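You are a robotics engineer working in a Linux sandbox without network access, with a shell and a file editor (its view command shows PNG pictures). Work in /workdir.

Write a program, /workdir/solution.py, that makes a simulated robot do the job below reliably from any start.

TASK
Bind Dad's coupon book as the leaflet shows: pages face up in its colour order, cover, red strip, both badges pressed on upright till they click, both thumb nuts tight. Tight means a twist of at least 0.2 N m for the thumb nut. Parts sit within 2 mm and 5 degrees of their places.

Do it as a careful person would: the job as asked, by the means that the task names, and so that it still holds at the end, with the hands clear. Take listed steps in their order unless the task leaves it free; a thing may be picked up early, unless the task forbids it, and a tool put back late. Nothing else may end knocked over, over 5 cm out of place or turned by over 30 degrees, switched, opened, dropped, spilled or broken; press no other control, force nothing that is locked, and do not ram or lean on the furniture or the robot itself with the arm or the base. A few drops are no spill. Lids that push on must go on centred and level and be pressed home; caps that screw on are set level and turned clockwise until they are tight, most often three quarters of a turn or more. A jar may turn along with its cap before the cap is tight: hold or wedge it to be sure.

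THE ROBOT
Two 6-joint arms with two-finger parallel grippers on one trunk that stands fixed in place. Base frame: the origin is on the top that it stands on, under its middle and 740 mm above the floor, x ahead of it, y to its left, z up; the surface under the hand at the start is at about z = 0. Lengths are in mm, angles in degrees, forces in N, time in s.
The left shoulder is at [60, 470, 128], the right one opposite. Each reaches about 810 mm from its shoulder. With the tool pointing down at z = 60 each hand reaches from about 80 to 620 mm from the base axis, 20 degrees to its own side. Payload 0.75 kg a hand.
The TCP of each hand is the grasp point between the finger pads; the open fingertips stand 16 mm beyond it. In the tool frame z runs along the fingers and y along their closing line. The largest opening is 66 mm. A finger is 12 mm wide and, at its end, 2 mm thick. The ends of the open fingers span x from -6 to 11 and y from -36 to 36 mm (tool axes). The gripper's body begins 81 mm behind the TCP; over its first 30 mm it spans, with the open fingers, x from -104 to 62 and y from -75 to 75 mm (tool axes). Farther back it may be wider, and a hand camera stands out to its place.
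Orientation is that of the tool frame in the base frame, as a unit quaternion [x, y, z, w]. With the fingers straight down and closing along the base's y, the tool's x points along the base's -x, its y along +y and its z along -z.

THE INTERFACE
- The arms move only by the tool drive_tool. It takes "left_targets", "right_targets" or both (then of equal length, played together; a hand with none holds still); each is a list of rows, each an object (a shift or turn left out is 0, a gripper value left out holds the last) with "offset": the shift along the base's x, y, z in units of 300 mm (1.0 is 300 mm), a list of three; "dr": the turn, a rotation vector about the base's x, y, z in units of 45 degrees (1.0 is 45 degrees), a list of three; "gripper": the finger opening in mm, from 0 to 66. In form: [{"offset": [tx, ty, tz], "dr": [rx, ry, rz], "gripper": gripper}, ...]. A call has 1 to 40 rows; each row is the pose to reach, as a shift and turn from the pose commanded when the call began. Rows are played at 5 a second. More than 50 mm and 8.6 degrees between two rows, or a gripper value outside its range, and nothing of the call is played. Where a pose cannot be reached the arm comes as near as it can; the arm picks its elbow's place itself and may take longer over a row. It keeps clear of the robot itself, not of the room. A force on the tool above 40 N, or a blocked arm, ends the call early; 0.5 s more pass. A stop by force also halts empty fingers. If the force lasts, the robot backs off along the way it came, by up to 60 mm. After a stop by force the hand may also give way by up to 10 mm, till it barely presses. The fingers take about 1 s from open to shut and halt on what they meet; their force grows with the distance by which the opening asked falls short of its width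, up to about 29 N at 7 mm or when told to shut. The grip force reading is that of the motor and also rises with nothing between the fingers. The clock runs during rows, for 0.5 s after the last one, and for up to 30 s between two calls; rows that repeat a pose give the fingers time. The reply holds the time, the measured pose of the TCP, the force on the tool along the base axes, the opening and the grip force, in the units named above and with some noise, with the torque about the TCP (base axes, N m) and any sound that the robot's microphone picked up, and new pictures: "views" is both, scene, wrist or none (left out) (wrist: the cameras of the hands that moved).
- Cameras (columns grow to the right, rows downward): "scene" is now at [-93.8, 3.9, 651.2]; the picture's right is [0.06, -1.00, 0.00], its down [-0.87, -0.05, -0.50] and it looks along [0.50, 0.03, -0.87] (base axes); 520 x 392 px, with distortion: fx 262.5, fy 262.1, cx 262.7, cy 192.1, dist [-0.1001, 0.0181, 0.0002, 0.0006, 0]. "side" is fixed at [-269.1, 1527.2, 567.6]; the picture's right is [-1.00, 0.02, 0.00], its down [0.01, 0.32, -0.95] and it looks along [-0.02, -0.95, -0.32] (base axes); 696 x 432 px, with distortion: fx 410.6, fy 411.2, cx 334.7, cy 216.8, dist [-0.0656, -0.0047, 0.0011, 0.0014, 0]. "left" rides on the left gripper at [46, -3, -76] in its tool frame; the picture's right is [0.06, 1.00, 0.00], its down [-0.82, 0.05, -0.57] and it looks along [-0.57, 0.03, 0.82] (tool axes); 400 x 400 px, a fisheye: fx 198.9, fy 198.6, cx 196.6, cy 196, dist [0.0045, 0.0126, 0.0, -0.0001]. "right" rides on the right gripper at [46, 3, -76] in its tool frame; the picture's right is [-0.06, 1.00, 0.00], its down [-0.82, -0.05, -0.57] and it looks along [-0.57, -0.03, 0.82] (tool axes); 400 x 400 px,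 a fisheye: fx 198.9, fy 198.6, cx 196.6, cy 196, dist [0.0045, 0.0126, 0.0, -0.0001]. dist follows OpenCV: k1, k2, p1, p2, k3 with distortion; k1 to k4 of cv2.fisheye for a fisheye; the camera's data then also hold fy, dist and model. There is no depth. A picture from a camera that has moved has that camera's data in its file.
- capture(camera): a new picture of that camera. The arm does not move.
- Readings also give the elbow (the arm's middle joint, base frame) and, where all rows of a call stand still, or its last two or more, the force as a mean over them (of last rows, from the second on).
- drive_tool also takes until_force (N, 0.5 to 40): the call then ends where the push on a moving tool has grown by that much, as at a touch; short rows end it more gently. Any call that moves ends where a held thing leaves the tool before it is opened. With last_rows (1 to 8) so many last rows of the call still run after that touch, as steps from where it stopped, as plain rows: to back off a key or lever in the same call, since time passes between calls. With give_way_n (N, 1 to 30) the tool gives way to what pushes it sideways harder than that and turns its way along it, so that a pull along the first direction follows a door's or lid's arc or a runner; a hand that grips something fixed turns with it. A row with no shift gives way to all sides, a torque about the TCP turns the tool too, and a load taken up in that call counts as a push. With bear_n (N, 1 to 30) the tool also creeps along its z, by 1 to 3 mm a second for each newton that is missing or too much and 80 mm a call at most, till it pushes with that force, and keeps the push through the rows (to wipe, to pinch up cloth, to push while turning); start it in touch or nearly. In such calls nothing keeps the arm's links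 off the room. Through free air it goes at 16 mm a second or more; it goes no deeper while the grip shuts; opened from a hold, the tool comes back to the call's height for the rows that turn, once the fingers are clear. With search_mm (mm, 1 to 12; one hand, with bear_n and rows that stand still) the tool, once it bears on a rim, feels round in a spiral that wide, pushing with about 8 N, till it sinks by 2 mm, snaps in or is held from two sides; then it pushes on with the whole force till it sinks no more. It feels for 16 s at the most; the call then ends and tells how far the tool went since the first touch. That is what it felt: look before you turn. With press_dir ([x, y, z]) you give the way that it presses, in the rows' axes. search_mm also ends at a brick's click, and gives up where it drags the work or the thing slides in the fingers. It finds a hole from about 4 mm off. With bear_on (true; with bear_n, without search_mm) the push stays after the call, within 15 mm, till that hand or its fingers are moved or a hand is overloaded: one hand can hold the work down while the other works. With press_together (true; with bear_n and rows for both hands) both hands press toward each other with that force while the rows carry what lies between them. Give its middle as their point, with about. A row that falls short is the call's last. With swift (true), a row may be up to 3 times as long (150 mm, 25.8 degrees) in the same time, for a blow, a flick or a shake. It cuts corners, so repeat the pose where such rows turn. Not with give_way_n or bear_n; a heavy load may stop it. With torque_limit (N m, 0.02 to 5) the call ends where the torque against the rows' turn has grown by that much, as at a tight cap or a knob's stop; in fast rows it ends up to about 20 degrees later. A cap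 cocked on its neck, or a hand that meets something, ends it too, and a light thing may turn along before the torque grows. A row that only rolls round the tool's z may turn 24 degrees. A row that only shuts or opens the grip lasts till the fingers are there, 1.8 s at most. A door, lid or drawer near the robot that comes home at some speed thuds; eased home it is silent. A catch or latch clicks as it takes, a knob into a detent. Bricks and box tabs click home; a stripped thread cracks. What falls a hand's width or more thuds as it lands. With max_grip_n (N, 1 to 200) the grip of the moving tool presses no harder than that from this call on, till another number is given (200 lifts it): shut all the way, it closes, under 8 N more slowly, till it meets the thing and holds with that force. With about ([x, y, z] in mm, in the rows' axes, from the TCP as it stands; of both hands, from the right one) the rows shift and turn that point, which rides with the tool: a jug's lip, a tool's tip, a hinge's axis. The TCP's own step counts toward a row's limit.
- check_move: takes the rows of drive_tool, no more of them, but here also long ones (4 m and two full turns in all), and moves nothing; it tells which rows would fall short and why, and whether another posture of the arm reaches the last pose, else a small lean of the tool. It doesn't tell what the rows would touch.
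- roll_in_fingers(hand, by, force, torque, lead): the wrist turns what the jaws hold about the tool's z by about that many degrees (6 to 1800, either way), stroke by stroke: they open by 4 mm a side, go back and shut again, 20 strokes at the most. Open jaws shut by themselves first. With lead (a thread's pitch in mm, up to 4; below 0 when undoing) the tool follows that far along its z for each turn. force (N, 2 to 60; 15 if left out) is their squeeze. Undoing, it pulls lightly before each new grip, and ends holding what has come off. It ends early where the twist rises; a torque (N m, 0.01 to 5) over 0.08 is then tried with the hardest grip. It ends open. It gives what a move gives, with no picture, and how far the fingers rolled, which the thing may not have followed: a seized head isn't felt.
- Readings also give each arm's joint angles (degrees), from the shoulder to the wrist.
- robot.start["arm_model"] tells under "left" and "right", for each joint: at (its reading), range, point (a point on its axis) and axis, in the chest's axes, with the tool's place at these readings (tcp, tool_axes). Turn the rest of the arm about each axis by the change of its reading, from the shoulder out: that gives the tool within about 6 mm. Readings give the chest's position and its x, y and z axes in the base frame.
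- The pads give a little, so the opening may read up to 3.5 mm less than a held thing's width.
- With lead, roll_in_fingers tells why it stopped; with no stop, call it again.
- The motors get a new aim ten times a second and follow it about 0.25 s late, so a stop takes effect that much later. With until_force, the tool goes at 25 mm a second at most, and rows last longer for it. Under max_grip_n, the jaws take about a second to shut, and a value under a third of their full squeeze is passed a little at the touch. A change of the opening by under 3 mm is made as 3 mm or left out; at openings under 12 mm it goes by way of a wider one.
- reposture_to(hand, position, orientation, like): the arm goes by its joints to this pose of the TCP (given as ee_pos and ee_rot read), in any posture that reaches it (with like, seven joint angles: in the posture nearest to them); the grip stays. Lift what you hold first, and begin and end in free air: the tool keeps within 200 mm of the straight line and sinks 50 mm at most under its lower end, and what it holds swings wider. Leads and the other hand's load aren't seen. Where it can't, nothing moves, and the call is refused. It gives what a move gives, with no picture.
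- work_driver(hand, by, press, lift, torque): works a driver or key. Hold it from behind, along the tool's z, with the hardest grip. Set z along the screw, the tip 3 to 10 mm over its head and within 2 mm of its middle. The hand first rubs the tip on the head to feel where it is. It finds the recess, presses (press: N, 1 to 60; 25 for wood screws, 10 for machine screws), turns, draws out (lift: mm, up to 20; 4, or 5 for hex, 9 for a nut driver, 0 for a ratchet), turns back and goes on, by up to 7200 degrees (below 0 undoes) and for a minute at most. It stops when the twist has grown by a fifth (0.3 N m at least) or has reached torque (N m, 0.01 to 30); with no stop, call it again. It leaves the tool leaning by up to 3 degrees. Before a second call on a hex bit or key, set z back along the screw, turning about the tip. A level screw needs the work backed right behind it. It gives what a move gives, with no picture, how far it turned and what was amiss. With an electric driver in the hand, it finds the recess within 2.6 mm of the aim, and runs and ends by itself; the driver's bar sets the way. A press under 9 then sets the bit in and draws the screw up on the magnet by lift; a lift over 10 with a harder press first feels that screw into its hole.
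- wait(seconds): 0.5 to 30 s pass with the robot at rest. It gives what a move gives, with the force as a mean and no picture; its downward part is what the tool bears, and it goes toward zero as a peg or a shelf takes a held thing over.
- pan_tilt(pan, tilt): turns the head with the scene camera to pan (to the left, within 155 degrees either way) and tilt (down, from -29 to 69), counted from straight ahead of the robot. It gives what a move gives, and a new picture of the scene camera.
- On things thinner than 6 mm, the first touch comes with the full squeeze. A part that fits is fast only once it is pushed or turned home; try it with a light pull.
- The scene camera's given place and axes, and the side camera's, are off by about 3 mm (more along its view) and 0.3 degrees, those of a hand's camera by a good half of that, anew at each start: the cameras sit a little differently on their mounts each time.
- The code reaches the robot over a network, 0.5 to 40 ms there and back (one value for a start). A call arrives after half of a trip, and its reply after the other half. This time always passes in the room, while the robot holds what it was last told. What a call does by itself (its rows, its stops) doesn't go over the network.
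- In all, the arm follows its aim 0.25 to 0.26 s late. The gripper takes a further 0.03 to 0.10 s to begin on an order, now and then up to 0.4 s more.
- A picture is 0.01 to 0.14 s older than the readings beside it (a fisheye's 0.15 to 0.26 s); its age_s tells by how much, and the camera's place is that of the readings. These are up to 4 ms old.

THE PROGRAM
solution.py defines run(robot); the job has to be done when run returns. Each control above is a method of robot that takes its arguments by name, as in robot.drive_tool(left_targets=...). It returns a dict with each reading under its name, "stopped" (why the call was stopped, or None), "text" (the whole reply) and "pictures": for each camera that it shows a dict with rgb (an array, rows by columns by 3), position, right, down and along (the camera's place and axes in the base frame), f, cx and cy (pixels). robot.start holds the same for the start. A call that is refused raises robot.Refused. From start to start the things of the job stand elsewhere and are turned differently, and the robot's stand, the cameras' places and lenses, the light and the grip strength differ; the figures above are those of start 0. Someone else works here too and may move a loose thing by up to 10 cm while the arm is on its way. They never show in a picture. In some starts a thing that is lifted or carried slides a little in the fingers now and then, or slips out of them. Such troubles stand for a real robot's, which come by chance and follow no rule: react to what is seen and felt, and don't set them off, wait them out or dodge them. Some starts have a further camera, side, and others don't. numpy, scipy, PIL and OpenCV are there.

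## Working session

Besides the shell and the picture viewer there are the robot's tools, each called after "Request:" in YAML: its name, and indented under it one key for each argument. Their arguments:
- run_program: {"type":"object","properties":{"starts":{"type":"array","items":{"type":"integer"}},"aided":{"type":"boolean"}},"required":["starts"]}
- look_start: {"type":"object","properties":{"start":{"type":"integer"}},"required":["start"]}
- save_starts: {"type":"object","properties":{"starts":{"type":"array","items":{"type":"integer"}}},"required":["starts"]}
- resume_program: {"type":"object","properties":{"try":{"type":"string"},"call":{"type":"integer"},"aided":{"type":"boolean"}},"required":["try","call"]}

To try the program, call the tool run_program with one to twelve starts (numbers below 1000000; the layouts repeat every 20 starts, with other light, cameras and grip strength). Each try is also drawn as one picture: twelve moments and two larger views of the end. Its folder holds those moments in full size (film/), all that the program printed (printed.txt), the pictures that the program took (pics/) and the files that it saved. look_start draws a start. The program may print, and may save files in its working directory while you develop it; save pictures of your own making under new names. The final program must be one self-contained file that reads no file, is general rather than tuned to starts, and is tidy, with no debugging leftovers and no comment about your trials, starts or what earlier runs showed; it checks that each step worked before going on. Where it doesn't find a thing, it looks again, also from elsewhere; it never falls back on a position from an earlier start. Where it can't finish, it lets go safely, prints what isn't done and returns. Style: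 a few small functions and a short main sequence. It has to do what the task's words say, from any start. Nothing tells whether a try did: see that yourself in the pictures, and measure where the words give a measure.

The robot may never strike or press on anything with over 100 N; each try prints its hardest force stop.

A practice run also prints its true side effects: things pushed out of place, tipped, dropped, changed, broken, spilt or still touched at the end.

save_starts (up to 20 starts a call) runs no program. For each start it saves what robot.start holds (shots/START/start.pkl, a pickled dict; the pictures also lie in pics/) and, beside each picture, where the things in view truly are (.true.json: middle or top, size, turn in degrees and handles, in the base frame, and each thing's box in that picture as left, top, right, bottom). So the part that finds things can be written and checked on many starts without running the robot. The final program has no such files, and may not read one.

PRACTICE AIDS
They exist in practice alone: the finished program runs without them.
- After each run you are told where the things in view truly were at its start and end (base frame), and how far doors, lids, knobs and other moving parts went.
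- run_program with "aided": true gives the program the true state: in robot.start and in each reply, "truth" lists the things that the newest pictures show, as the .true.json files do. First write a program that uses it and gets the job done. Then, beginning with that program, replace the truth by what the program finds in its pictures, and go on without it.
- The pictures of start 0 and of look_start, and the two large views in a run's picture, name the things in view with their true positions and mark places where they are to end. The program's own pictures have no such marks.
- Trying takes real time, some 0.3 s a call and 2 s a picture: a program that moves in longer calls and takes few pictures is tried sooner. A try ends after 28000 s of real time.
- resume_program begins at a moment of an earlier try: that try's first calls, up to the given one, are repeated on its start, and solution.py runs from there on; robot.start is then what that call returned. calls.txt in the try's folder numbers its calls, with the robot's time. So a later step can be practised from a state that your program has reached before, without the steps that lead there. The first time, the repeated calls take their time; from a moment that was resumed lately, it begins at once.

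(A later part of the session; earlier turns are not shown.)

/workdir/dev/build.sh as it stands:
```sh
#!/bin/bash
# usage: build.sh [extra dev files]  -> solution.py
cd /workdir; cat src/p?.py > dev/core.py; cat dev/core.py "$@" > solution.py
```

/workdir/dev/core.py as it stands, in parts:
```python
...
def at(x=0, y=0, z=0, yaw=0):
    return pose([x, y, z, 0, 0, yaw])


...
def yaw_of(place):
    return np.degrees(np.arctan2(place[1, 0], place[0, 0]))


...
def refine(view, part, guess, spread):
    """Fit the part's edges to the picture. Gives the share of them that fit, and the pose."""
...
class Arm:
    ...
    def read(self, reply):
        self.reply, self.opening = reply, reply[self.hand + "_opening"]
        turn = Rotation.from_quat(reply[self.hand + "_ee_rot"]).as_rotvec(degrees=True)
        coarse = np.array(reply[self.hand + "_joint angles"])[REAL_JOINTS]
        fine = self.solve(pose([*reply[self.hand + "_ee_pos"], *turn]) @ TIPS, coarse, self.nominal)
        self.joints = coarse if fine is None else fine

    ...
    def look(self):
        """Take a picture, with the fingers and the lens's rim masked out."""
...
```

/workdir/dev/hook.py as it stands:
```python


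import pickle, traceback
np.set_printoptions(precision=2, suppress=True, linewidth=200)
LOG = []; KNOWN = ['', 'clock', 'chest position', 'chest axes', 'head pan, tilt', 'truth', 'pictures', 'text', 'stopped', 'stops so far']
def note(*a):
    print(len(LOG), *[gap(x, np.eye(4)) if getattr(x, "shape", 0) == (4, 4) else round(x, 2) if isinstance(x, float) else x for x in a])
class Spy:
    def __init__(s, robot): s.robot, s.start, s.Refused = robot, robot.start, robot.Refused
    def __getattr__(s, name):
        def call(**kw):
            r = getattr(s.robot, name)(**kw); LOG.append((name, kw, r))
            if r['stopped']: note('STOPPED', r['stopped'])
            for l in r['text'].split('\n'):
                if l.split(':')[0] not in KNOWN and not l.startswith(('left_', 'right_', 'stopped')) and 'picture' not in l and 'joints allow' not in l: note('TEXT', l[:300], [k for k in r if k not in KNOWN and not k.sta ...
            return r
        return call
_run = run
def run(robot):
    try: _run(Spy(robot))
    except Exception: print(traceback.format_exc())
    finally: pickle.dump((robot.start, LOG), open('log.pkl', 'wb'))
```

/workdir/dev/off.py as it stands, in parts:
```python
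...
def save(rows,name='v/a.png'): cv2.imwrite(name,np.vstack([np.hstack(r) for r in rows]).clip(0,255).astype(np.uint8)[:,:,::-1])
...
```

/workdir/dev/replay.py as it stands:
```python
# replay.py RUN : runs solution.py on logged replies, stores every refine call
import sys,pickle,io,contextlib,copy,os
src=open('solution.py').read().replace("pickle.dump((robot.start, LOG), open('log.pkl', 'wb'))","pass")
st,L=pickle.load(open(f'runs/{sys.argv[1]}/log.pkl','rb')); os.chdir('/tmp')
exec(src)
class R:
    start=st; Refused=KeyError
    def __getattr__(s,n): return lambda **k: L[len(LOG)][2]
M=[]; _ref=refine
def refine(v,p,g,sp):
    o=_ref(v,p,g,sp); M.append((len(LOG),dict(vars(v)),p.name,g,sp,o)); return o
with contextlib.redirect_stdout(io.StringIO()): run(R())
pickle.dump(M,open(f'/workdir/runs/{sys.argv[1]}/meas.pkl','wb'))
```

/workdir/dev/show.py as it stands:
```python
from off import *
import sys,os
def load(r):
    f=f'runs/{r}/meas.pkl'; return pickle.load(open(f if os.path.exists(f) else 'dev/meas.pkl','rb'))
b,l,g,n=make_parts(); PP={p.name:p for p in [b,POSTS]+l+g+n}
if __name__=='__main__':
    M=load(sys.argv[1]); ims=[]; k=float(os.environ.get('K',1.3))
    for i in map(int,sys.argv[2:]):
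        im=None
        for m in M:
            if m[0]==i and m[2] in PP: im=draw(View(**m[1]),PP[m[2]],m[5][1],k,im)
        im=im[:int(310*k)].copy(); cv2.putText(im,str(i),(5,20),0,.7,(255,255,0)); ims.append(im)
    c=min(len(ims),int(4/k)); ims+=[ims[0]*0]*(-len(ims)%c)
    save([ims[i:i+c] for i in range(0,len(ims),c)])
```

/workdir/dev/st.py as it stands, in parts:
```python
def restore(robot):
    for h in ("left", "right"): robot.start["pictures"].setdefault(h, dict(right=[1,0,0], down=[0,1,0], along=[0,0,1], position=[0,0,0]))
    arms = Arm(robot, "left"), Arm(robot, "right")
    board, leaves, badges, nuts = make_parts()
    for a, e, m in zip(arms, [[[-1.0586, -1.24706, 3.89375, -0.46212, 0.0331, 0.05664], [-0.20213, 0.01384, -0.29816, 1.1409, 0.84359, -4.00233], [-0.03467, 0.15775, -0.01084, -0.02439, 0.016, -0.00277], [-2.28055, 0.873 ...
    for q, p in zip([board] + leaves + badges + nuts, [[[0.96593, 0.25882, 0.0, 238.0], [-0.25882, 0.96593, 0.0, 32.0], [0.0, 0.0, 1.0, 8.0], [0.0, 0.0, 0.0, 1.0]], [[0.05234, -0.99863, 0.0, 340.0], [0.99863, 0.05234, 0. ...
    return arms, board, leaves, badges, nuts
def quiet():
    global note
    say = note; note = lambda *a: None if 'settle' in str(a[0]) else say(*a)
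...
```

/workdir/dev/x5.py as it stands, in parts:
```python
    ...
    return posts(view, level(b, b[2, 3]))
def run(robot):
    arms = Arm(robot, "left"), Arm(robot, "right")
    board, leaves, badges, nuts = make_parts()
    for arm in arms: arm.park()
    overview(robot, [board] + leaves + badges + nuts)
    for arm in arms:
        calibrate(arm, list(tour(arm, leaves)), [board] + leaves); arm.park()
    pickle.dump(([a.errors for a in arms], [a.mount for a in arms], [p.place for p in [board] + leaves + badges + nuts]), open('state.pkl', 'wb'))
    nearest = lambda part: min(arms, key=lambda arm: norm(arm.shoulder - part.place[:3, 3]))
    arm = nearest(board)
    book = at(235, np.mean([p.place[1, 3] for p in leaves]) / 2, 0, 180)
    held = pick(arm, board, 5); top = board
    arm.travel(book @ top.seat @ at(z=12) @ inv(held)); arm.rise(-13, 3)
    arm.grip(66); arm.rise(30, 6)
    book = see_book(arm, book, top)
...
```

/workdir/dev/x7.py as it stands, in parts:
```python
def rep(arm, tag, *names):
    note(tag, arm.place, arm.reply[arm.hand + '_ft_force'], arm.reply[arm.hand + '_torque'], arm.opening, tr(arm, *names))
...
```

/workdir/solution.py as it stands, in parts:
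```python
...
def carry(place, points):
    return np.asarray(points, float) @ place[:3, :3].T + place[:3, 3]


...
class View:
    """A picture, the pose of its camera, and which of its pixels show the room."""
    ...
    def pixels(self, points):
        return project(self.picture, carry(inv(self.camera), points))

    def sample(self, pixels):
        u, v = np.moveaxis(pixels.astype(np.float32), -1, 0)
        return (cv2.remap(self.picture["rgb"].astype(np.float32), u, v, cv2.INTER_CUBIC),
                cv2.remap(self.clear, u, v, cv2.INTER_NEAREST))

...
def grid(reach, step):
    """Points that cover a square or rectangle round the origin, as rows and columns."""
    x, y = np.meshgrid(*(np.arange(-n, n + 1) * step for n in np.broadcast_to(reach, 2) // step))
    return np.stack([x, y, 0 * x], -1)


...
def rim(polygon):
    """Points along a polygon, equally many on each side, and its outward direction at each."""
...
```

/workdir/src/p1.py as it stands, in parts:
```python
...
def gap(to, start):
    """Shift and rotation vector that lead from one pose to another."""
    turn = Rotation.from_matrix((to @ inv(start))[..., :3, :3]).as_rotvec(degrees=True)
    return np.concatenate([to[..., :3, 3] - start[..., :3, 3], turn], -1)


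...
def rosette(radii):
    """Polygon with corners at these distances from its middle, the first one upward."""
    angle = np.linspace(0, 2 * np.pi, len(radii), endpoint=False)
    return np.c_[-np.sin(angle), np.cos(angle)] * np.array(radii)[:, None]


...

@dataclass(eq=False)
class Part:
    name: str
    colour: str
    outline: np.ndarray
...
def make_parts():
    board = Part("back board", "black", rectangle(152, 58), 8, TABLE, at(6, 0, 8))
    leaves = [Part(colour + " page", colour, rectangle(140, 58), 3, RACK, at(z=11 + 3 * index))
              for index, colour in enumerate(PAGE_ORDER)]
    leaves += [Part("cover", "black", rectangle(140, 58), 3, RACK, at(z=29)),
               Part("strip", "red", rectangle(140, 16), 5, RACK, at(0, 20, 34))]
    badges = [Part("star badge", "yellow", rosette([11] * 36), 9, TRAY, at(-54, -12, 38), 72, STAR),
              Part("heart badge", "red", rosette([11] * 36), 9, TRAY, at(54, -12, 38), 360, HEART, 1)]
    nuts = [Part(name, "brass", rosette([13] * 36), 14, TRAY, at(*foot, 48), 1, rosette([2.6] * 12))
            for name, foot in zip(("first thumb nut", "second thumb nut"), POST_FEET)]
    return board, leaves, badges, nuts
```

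View /workdir/v/a.png

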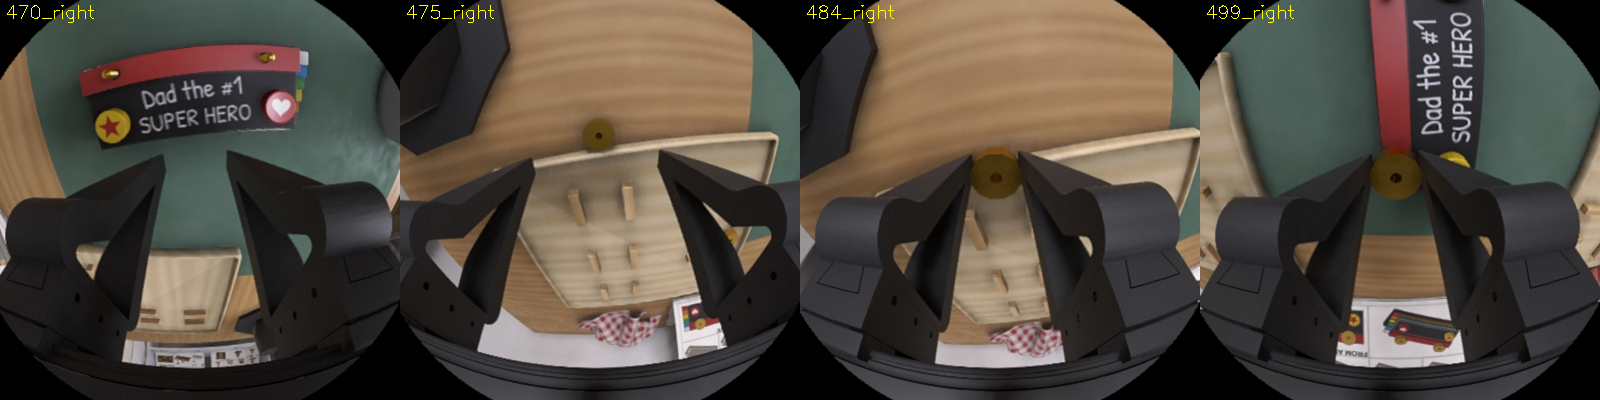

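```bash
cd /workdir && sed -i "s#^src=open('solution.py')#src=open(f'runs/{sys.argv[1]}/solution.py')#" dev/replay.py && for r in 016 017 018; do python3 dev/replay.py ${r}_start3; done; cat > dev/t17.py <<'E'
from show import *
ims=[]
for r,calls in (('016_start3',(16,24,67,79)),('017_start3',(6,18)),('018_start3',(9,21))):
  for i,v,n,g,sp,(sh,T) in load(r):
    if i in calls and PP[n].small:
        v=View(**v); im=np.ascontiguousarray(v.sample(v.pixels(carry(T,grid(16,.08)[::-1])))[0]*1.6); c=len(im)//2
        for P in (PP[n].mark,PP[n].outline):
            for q in rim(P)[0]: cv2.circle(im,(int(c+q[0]/.08+.5),int(c-q[1]/.08+.5)),1,(0,255,255),-1)
        ims.append(im)
save([ims[:4],ims[4:8]])
E
python3 dev/t17.py
```

```text
(no output)
```

View /workdir/v/a.png

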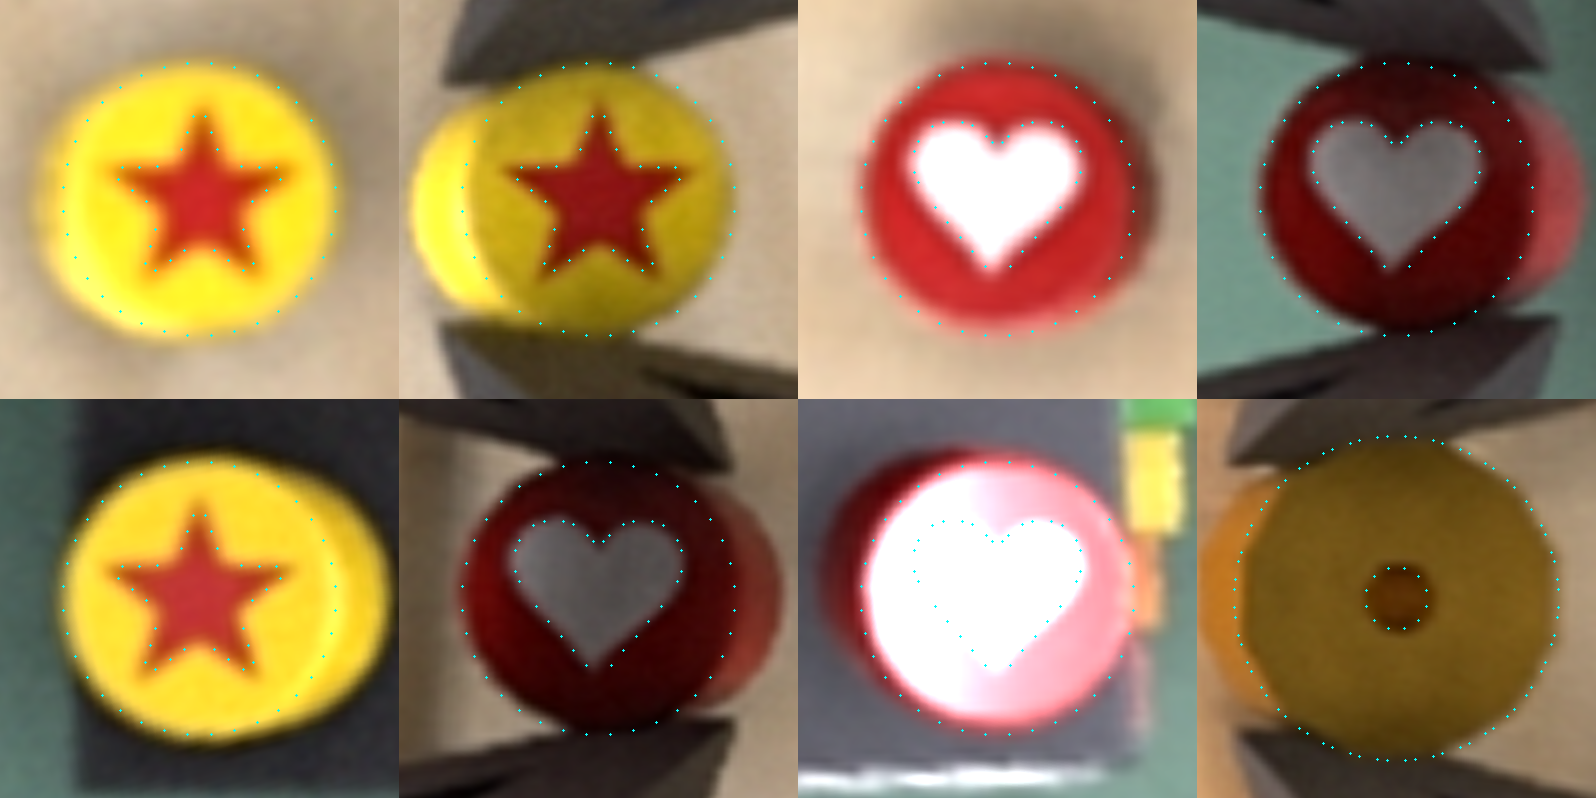

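```bash
cd /workdir && cat > dev/t18.py <<'E'
from show import *
from scipy.optimize import minimize
acc=[]
G=grid(8.01,.1); mask=norm(G,axis=2)<9.3
for r,calls in (('016_start3',(65,67)),('017_start3',(9,11)),('018_start3',(1,))):
  for i,v,n,g,sp,(sh,T) in load(r):
    if i in calls and 'heart' in n:
        v=View(**v)
        def im(p):
            a=v.sample(v.pixels(carry(T@at(p[0],0,0,p[1]),G)))[0][...,1]; lo,hi=np.percentile(a[mask],(25,85)); return (a-lo)/(hi-lo)
        p=minimize(lambda p:(((im(p)-im(p)[:,::-1])*mask)**2).sum(),[0,0],method='Nelder-Mead',options=dict(initial_simplex=[[0,0],[.5,0],[0,-3]])).x
        print(r,i,p,yaw_of(T)+p[1]); acc.append(im(p))
a=np.mean(acc,0); a=(a+a[:,::-1])/2
for t in range(0,181,10):
    d=np.array([np.sin(np.radians(t)),-np.cos(np.radians(t))]); rr=np.arange(0,9,.02); P=(0,1)+rr[:,None]*d
    val=cv2.remap(a.astype(np.float32),*((P/.1+len(a)//2).T.astype(np.float32)[:,None]),1)[0]; print(t,P[np.argmax(val<.5)],end='; ')
E
python3 dev/t18.py
```

```text
016_start3 65 [-0.31 -3.73] -88.49043039172977
016_start3 67 [-0.35 -3.68] -88.48529765248338
017_start3 9 [-0.38 -4.06] -88.34168069889444
017_start3 11 [-0.33 -3.78] -88.51911647383588
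018_start3 1 [-0.15 -1.47] -181.22241754746605
0 [ 0.   -5.34]; 10 [ 1.   -4.65]; 20 [ 1.74 -3.77]; 30 [ 2.4  -3.16]; 40 [ 3.02 -2.6 ]; 50 [ 3.63 -2.05]; 60 [ 4.28 -1.47]; 70 [ 4.94 -0.8 ]; 80 [5.61 0.01]; 90 [6.28 1.  ]; 100 [6.68 2.18]; 110 [6.6 3.4]; 120 [6.11 4.53]; 130 [5.27 5.42]; 140 [4.09 5.87]; 150 [2.88 5.99]; 160 [1.68 5.62]; 170 [0.66 4.74]; 180 [0.   4.36]; 
```

```bash
cd /workdir && python3 - <<'E'
s=open('src/p1.py').read()
a=s.index("HEART ="); b=s.index("\n\n\n@dataclass")
s=s[:a]+'''LOBE = np.array([(5.6, 0), (6.6, 1.6), (6.7, 3.2), (6, 4.7), (4.8, 5.7), (3, 6), (1.5, 5.5)])
HEART = np.vstack([(0, -5.6), LOBE, (0, 4.1), LOBE[::-1] * (-1, 1)])'''+s[b:]
s=s.replace("rosette([13] * 36), 14","rosette([12.8] * 36), 14").replace("rosette([2.6] * 12)","rosette([2.8] * 12)")
open('src/p1.py','w').write(s)
E
dev/build.sh; cat > dev/t19.py <<'E'
from show import *
for r in ('016_start3','017_start3','018_start3'):
  for i,v,n,g,sp,(sh,T) in load(r):
    if PP[n].small and sh>.7 and 'star' not in n:
        s2,U=refine(View(**v),PP[n],g,sp); print(r,i,n,round(sh,2),round(s2,2),gap(U,np.eye(4)),gap(U,T)[:3])
E
python3 dev/t19.py; python3 dev/t4.py | grep -E "heart"
```

```text
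016_start3 65 heart badge 0.92 0.91 [ 440.84 -150.63   14.87   -0.     -0.01  -85.47] [0.1  0.   0.02]
016_start3 67 heart badge 0.92 0.93 [ 441.03 -150.7    14.89   -0.     -0.01  -85.93] [0.08 0.01 0.04]
016_start3 76 heart badge 0.92 0.97 [ 443.05 -149.94   40.27   -1.21   -1.04  -85.27] [ 0.11 -0.49  0.76]
016_start3 79 heart badge 0.95 1.0 [240.06  50.59  67.09  -0.63  -2.26 -90.39] [ 0.09 -0.55  0.85]
016_start3 103 heart badge 0.89 0.94 [ 184.48   26.11   31.68   -0.96   -0.12 -178.83] [-0.6  -0.1   0.94]
017_start3 9 heart badge 0.88 0.95 [ 440.92 -150.7    14.86   -0.     -0.01  -85.52] [0.11 0.03 0.01]
017_start3 11 heart badge 0.92 0.98 [ 440.89 -150.84   14.89   -0.     -0.01  -85.94] [0.09 0.   0.04]
017_start3 18 heart badge 0.95 1.0 [ 441.59 -151.43   37.7    -1.56   -1.4   -84.97] [ 0.04 -0.43  0.77]
017_start3 21 heart badge 0.95 1.0 [236.38  55.29  66.69  -0.77  -2.45 -90.  ] [ 0.05 -0.6   1.01]
018_start3 1 heart badge 0.87 0.97 [180.26  35.87  42.    -0.15  -0.05 179.36] [ 0.09 -0.2   0.  ]
018_start3 9 heart badge 0.84 0.82 [ 178.42   28.75   37.48    0.     -0.01 -179.11] [ 0.12 -0.07  0.17]
018_start3 11 first thumb nut 0.89 0.87 [ 186.13 -308.84   13.87   -0.      0.     -0.19] [0.07 0.   0.05]
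018_start3 13 first thumb nut 0.87 0.87 [ 186.38 -309.01   13.88    0.      0.     -6.4 ] [ 0.02 -0.03 -0.  ]
018_start3 19 first thumb nut 0.93 0.97 [ 187.3  -309.6    13.94    0.     -0.     -9.97] [ 0.11 -0.03  0.07]
018_start3 21 first thumb nut 0.9 0.97 [ 189.77 -308.46   47.45    0.9    -0.64  -10.14] [0.   0.01 0.33]
018_start3 24 first thumb nut 0.97 0.97 [230.68  56.49  66.58   0.38   1.97  93.39] [0.05 0.01 0.3 ]
0 right heart badge 5 min [0.69 1.  ] mean [ 0.7   1.   -0.11  1.03] sd [0.26 0.33 0.02 0.01 0.   0.91]
1 right heart badge 5 min [0.68 1.  ] mean [ 0.7   1.   -0.09  1.42] sd [0.26 0.24 0.02 0.01 0.   1.02]
2 right heart badge 5 min [0.67 1.  ] mean [ 0.69  1.   -0.07  0.67] sd [0.37 0.4  0.03 0.01 0.   1.11]
3 right heart badge 5 min [0.68 1.  ] mean [ 0.69  1.   -0.08  0.91] sd [0.67 0.5  0.02 0.01 0.   1.06]
```

```bash
cd /workdir && python3 - <<'E'
s=open('dev/x7.py').read()
s=s[:s.index('def run')]+'''def run(robot):
    arms, board, leaves, badges, nuts = restore(robot); quiet(); arm = arms[1]
    for i in range(4):
        arm.read(robot.roll_in_fingers(hand='right', by=720, force=25, torque=.35, lead=1)); r = arm.reply; arm.goal = arm.joints
        arm.look(); rep(arm, 'rolled', 'nut', 'back'); note(r['clock'])
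        if r['stopped']: break
'''
open('dev/x8.py','w').write(s)
E
dev/build.sh dev/x5.py dev/st.py dev/x8.py dev/hook.py
```

```text
(no output)
```

Request:
resume_program:
  try: "018_start3"
  call: 442
  aided: true

```text
start 3: the program ran to its end; ended at 969 s after 2 calls; force stops 0; side effects: bk nut0 is still touched; picture: runs/019_start3/film.png
truly, at the start (base frame, mm): book back board middle [239.0, 31.0, 23.0], turned -15.0 degrees; coupon page middle [342.0, 377.0, 20.0], turned -93.0 degrees; coupon page middle [372.0, 236.0, 20.0], turned -3.0 degrees; coupon page middle [437.0, -319.0, 20.0], turned -89.0 degrees; coupon page middle [253.0, 381.0, 20.0], turned -93.0 degrees; coupon page middle [257.0, -323.0, 20.0], turned -89.0 degrees; coupon page middle [432.0, 372.0, 20.0], turned -93.0 degrees; book front board middle [347.0, -315.0, 22.0], turned -89.0 degrees; spine strip middle [345.0, -208.0, 21.0], turned 1.0 degrees; star badge middle [236.0, 243.0, 11.0], turned -93.0 degrees; thumb nut middle [188.0, -311.0, 7.0], turned -114.0 degrees; heart badge middle [444.0, -155.0, 11.0], turned -89.0 degrees; thumb nut middle [339.0, -157.0, 13.0], turned -89.0 degrees; page tray middle [340.0, 333.0, 9.0], turned -93.0 degrees; cover tray middle [346.0, -270.0, 9.0], turned -89.0 degrees; coupon book leaflet middle [620.0, 4.0, 133.0], turned -87.0 degrees
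truly, at the end (base frame, mm): book back board middle [234.0, 17.0, 23.0], turned -177.0 degrees; coupon page middle [234.0, 18.0, 9.0], turned -177.0 degrees; coupon page middle [234.0, 17.0, 12.0], turned -177.0 degrees; coupon page middle [234.0, 17.0, 15.0], turned -177.0 degrees; coupon page middle [234.0, 17.0, 18.0], turned -177.0 degrees; coupon page middle [234.0, 17.0, 21.0], turned -177.0 degrees; coupon page middle [234.0, 18.0, 24.0], turned -177.0 degrees; book front board middle [239.0, 18.0, 29.0], turned -176.0 degrees; spine strip middle [240.0, -2.0, 31.0], turned -177.0 degrees; star badge middle [292.0, 33.0, 33.0], turned 111.0 degrees; thumb nut middle [286.0, 0.0, 45.0], turned 165.0 degrees; heart badge middle [184.0, 26.0, 33.0], turned 180.0 degrees; thumb nut middle [339.0, -157.0, 13.0], turned -89.0 degrees; page tray middle [341.0, 334.0, 9.0], turned -93.0 degrees; cover tray middle [346.0, -270.0, 9.0], turned -89.0 degrees; coupon book leaflet middle [620.0, 4.0, 133.0], turned -87.0 degrees
1 STOPPED the arm has no room for the strokes
1 TEXT fingers rolled: 93.0 ['fingers rolled', 'strokes']
1 TEXT strokes: 5 ['fingers rolled', 'strokes']
2 rolled [ 281.61   -0.93   47.1    -1.29   -0.72 -110.04] [1.3, 0.1, 0.5] [-0.3, 0.01, 0.04] 24.8 [([234.0, 17.0, 23.0], -177.0, 0, [0.0, 47.0]), ([286.0, 0.0, 45.0], 165.0, 0, [38.0, 52.0]), ([339.0, -157.0, 13.0], -89.0, 0, [6.0, 20.0])]
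2 967.7
```

```bash
cd /workdir && ls && ls src dev runs && cat dev/build.sh && cat src/p1.py
```

```text
dev
pics
runs
shots
solution.py
src
start0
v
dev:
E.pkl
M.pkl
a1.py
a10.py
a11.py
a2.py
a3.pkl
a3.py
a4.py
a5.py
a6.py
a7.py
a8.py
a9.py
arm0.py
b1.py
ba.pkl
build.sh
cal0.pkl
cal1.pkl
cal2.pkl
cal3.pkl
core.py
e1.py
e2.py
e3.py
hook.py
kin.py
meas.pkl
mont.py
off.py
p2_old.py
replay.py
sheet.py
show.py
st.py
state.py
t1.py
t10.py
t11.py
t12.py
t13.py
t14.py
t15.py
t16.py
t17.py
t18.py
t19.py
t2.py
t3.py
t4.py
t5.py
t6.py
t7.py
t8.py
t9.py
v2.py
vis.py
x1.py
x2.py
x3.py
x4.py
x5.py
x6.py
x7.py
x8.py

runs:
002_start0
003_start0
004_start0
004_start1
004_start2
004_start3
005_start0
006_start0
007_start1
008_start1
009_start1
010_start1
011_start1
011_start2
012_start1
013_start1
013_start3
014_start3
015_start3
016_start3
017_start3
018_start3
019_start3

src:
p1.py
p2.py
p3.py
p4.py
#!/bin/bash
# usage: build.sh [extra dev files]  -> solution.py
cd /workdir; cat src/p?.py > dev/core.py; cat dev/core.py "$@" > solution.py
"""Bind the coupon book: six pages, cover, strip, two badges and two thumb nuts.

The head camera finds the flat parts. Each arm then works out its own errors from
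hand-camera pictures of them, and measures every part again before, while and after
it handles it. Poses are 4x4 matrices in the base frame, in mm and degrees. A part's
pose is that of the middle of its top face, a hand's that of its fingertips, z up.
"""
from dataclasses import dataclass

import cv2
import numpy as np
from numpy.linalg import inv, norm
from scipy.spatial.transform import Rotation


class Trouble(Exception):
    """A step did not work."""


# ---------------------------------------------------------------- geometry

def pose(six):
    """Pose(s) from a shift and a rotation vector."""
    six = np.array(six, float)
    matrix = np.tile(np.eye(4), six.shape[:-1] + (1, 1))
    matrix[..., :3, :3] = Rotation.from_rotvec(six[..., 3:], degrees=True).as_matrix()
    matrix[..., :3, 3] = six[..., :3]
    return matrix


def at(x=0, y=0, z=0, yaw=0):
    return pose([x, y, z, 0, 0, yaw])


def gap(to, start):
    """Shift and rotation vector that lead from one pose to another."""
    turn = Rotation.from_matrix((to @ inv(start))[..., :3, :3]).as_rotvec(degrees=True)
    return np.concatenate([to[..., :3, 3] - start[..., :3, 3], turn], -1)


def yaw_of(place):
    return np.degrees(np.arctan2(place[1, 0], place[0, 0]))


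def carry(place, points):
    return np.asarray(points, float) @ place[:3, :3].T + place[:3, 3]


def unit(vectors):
    return vectors / norm(vectors, axis=-1, keepdims=True)


def adjust(errors, values, spread, scales):
    """Robust least squares, for values that are expected within spread of zero."""
    prior = np.asarray(spread, float) ** -2
    for scale in scales:
        now = errors(values)
        slope = np.array([errors(values + step) - now for step in np.eye(len(values)) / 1e3]) * 1e3
        weighted = slope / (1 + (now / scale) ** 2)
        values = values - np.linalg.solve(weighted @ slope.T + np.diag(prior),
                                          weighted @ now + prior * values)
    return values


# ------------------------------------------------------------------- parts

def rectangle(length, width):
    return np.array([(-1, -1), (1, -1), (1, 1), (-1, 1)]) * (length / 2, width / 2)


def rosette(radii):
    """Polygon with corners at these distances from its middle, the first one upward."""
    angle = np.linspace(0, 2 * np.pi, len(radii), endpoint=False)
    return np.c_[-np.sin(angle), np.cos(angle)] * np.array(radii)[:, None]


STAR = rosette([8, 3.3] * 5)
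LOBE = np.array([(5.6, 0), (6.6, 1.6), (6.7, 3.2), (6, 4.7), (4.8, 5.7), (3, 6), (1.5, 5.5)])
HEART = np.vstack([(0, -5.6), LOBE, (0, 4.1), LOBE[::-1] * (-1, 1)])


@dataclass(eq=False)
class Part:
    name: str
    colour: str
    outline: np.ndarray
    thickness: float
    rest: float                 # height of what it is laid out on
    seat: np.ndarray            # its place in the book: the spine toward y, the tabs toward x
    symmetry: float = 180       # the turn after which its shape repeats
    mark: np.ndarray = None     # outline of the emblem or hole of a small part
    mark_shade: int = -1        # darker or lighter than the face
    place: np.ndarray = None    # where it was last seen

    @property
    def size(self):
        return np.ptp(self.outline, axis=0)

    @property
    def small(self):
        return self.mark is not None


PAGE_ORDER = "red", "orange", "yellow", "green", "blue", "white"
TABLE, TRAY, RACK, POST_TOP = 0, 6, 18, 47
POST_FEET = (-45, 20), (45, 20)
POSTS = Part("posts", "brass", np.array([rosette([2.5] * 36) + foot for foot in POST_FEET]),
             0, 0, at(z=POST_TOP - 2.5))


def make_parts():
    board = Part("back board", "black", rectangle(152, 58), 8, TABLE, at(6, 0, 8))
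    leaves = [Part(colour + " page", colour, rectangle(140, 58), 3, RACK, at(z=11 + 3 * index))
              for index, colour in enumerate(PAGE_ORDER)]
    leaves += [Part("cover", "black", rectangle(140, 58), 3, RACK, at(z=29)),
               Part("strip", "red", rectangle(140, 16), 5, RACK, at(0, 20, 34))]
    badges = [Part("star badge", "yellow", rosette([11] * 36), 9, TRAY, at(-54, -12, 38), 72, STAR),
              Part("heart badge", "red", rosette([11] * 36), 9, TRAY, at(54, -12, 38), 360, HEART, 1)]
    nuts = [Part(name, "brass", rosette([12.8] * 36), 14, TRAY, at(*foot, 48), 1, rosette([2.8] * 12))
            for name, foot in zip(("first thumb nut", "second thumb nut"), POST_FEET)]
    return board, leaves, badges, nuts
```

```bash
cd /workdir && cat src/p2.py
```

```text
# ------------------------------------------------------------------ vision

# log(red / green), log(blue / green) and log(brightness) of things, plain and with sheen
COLOURS = {
    "red": [(1.05, 0.03, 4.2), (0.84, 0, 4.4), (0.5, 0.05, 4.85)],
    "orange": [(0.47, -0.78, 4.6), (0.42, -0.58, 4.95)],
    "yellow": [(0.11, -0.95, 4.7), (0.1, -0.58, 5.2)],
    "green": [(-0.55, -0.6, 4.5), (-0.36, -0.38, 4.9)],
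    "blue": [(-0.62, 0.4, 4.8), (-0.4, 0.33, 5.1)],
    "white": [(-0.02, 0.06, 4.9), (-0.02, 0.06, 5.25)],
    "black": [(-0.02, 0.08, 3.8), (0, 0.1, 4.3)],
    "brass": [(0.23, -0.82, 4.1), (0.17, -0.77, 4.9)],
    "mat": [(-0.25, -0.07, 4.35), (-0.18, -0.05, 4.85)],
    "wood": [(0.12, -0.22, 4.2), (0.08, -0.14, 4.9), (0.25, -0.36, 4.7)],
}
LOOK_ALIKES = {"brass": ["yellow", "orange"], "yellow": ["brass"], "orange": ["brass"], "black": ["white"]}


def likeness(rgb, colour):
    """From 1 where pixels clearly have this colour to -1 where they clearly have another."""
    log = np.log(np.maximum(rgb, 0) + 10)
    tone = np.stack([log[..., 0] - log[..., 1], log[..., 2] - log[..., 1], log.mean(-1)], -1)
    own, other = (np.min([norm((tone - sample) * (1, 1, 0.3), axis=-1)
                          for name in names for sample in COLOURS[name]], 0)
                  for names in ([colour], set(COLOURS) - {colour, *LOOK_ALIKES.get(colour, [])}))
    return np.clip(3 * (other - own) / (other + own), -1, 1)


@dataclass
class View:
    """A picture, the pose of its camera, and which of its pixels show the room."""
    picture: dict
    camera: np.ndarray
    clear: np.ndarray
    joints: np.ndarray = None

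    def pixels(self, points):
        return project(self.picture, carry(inv(self.camera), points))

    def sample(self, pixels):
        u, v = np.moveaxis(pixels.astype(np.float32), -1, 0)
        return (cv2.remap(self.picture["rgb"].astype(np.float32), u, v, cv2.INTER_CUBIC),
                cv2.remap(self.clear, u, v, cv2.INTER_NEAREST))

    def hide(self, corners):
        cv2.fillConvexPoly(self.clear, cv2.convexHull(self.pixels(corners).round().astype(np.int32)), 0)


def project(picture, points):
    """Pixels of points that are given in the camera's frame."""
    off_axis, k = norm(points[..., :2], axis=-1, keepdims=True) + 1e-9, picture["dist"]
    r = np.arctan2(off_axis, points[..., 2:])
    if picture["model"] != "fisheye":
        r = np.tan(r)
    bent = points[..., :2] / off_axis * (r + k[0] * r ** 3 + k[1] * r ** 5)
    return bent * (picture["f"], picture["fy"]) + (picture["cx"], picture["cy"])


def camera_of(picture):
    axes = np.array([picture["right"], picture["down"], picture["along"]]).T
    return pose([*picture["position"], *Rotation.from_matrix(axes).as_rotvec(degrees=True)])


def grid(reach, step):
    """Points that cover a square or rectangle round the origin, as rows and columns."""
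    x, y = np.meshgrid(*(np.arange(-n, n + 1) * step for n in np.broadcast_to(reach, 2) // step))
    return np.stack([x, y, 0 * x], -1)


def stencil(polygon, yaw, reach, step):
    """How much of each cell of a grid a turned polygon covers."""
    cells = 2 * (reach // step) + 1
    fine = np.zeros((cells * 5,) * 2, np.float32)
    corners = polygon @ at(yaw=yaw)[:2, :2].T * 5 / step + len(fine) // 2
    cv2.fillPoly(fine, [corners.round().astype(np.int32)], 1)
    return cv2.resize(fine, (cells, cells), interpolation=cv2.INTER_AREA)


def spot(view, part, near, reach):
    """The score (1 at best) and rough pose of what looks most like the part near a pose.

    The face counts by its colour; a mark on it by its shape alone, since it often glares.
    """
    step, half = (1, 18) if part.small else (2, 90)
    points = grid(np.add(reach, half), step)
    rgb, clear = view.sample(view.pixels(carry(near, points)))
    colour = (likeness(rgb, part.colour) * clear).astype(np.float32)
    green, inner = rgb[10:-10, 10:-10, 1], slice(half // step, -half // step)
    matches = []
    for yaw in np.arange(-part.symmetry / 2, part.symmetry / 2, 12 if part.small else 3):
        inside = stencil(part.outline, yaw, half, step)
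        outside = cv2.dilate(inside, np.ones((7, 7))) - inside
        scores = cv2.matchTemplate(colour, inside / inside.sum() - outside / outside.sum(), cv2.TM_CCORR) / 2
        if part.small:
            mark = stencil(part.mark, yaw, half - 10, step) * part.mark_shade
            scores = (scores + cv2.matchTemplate(green, mark, cv2.TM_CCOEFF_NORMED)) / 2
        _, score, _, (column, row) = cv2.minMaxLoc(scores * clear[inner, inner])
        matches.append((score, *points[inner, inner][row, column], yaw))
    score, *where = max(matches)
    return score, near @ at(*where)


def rim(polygon):
    """Points along a polygon, equally many on each side, and its outward direction at each."""
    points, outward, count = [], [], 120 // len(polygon)
    for start, side in zip(polygon, np.roll(polygon, -1, 0) - polygon):
        shares = np.linspace(0, 1, min(count, int(norm(side) / 2) + 1) + 2)[1:-1]
        points += [(*(start + side * share), 0) for share in shares]
        outward += [(side[1], -side[0], 0)] * len(shares)
    return np.array(points), unit(np.array(outward))


class Edges:
    """Where the edges of a thing truly run, looked for across the expected ones by reach pixels.

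    A good edge is sharp, is no thin printed line, and is where the thing's colour ends.
    """

    def __init__(self, view, place, points, outward, colour, reach):
        pixels = view.pixels(carry(place, points))
        along = unit(view.pixels(carry(place, points + np.cross(outward, (0, 0, 0.1)))) - pixels)
        across, steps = along[:, ::-1] * (1, -1), np.arange(-reach - 5, reach + 5, 0.25)
        path = pixels[:, None] + across[:, None] * steps[:, None]
        rgb, clear = zip(*(view.sample(path + along[:, None] * side) for side in (-1, 0, 1)))
        rgb, clear = np.mean(rgb, 0), np.all(clear, 0)
        sharp = norm(fall(rgb, 3, 3), axis=2)
        lasting = np.minimum(norm(fall(rgb, 10, 10), axis=2), norm(fall(rgb, 5, 8 + reach), axis=2))
        like = likeness(rgb, colour)
        merit = (np.tanh(np.minimum(sharp, lasting) / 30)
                 + 0.4 * np.minimum(fall(like, 5, 5), fall(like, 5, 8 + reach)))
        before, after = np.roll(sharp, 1, 1), np.roll(sharp, -1, 1)
        peaks = (sharp > np.maximum(before, after)) & (merit > 0.3) & (abs(steps) <= reach) & clear
        exact = np.where(peaks, steps + (after - before) / (2 * sharp - before - after).clip(1e-6) / 8, 100)
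        found = exact[np.arange(len(points)), (100 * peaks + merit - 0.7 * (steps / reach) ** 2).argmax(1)]
        shown = clear[:, abs(steps) <= 3].all(1)
        self.view, self.points, self.across = view, points[shown], across[shown]
        self.pixels = (pixels + across * found[:, None])[shown]

    def misses(self, place):
        """By how many pixels the edges of the thing at this place miss those that were found."""
        return ((self.view.pixels(carry(place, self.points)) - self.pixels) * self.across).sum(1)


def fall(rows, behind, ahead):
    return np.roll(rows, behind, 1) - np.roll(rows, -ahead, 1)


def trace(view, part, place, reach):
    """The part's edges that show crisply: its mark, and its rim where the side below is hidden."""
    points, outward = np.concatenate([rim(polygon) for polygon in np.array(part.outline, ndmin=3)], 1)
    far = (((inv(place) @ view.camera)[:3, 3] - points) * outward).sum(1) < 0
    edges = [(points[far], outward[far])] + ([rim(part.mark[::-1])] if part.small else [])
    return Edges(view, place, *np.concatenate(edges, 1), part.colour, reach)


def refine(view, part, guess, spread):
    """Fit the part's edges to the picture. Gives the share of them that fit, and the pose."""
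    fits = []
    for reaches in (4, 3, 2), (12, 8, 4, 2):
        change = np.zeros(6)
        for reach in reaches:
            edges = trace(view, part, guess @ pose(change), reach)
            change = adjust(lambda six: edges.misses(guess @ pose(six)),
                            change, spread, (reach / 2, reach / 4, reach / 6))
        place = guess @ pose(change)
        fits.append(((abs(edges.misses(place)) < 1).sum() / max(len(edges.points), 30), place))
    return max(fits, key=lambda fit: fit[0])
```

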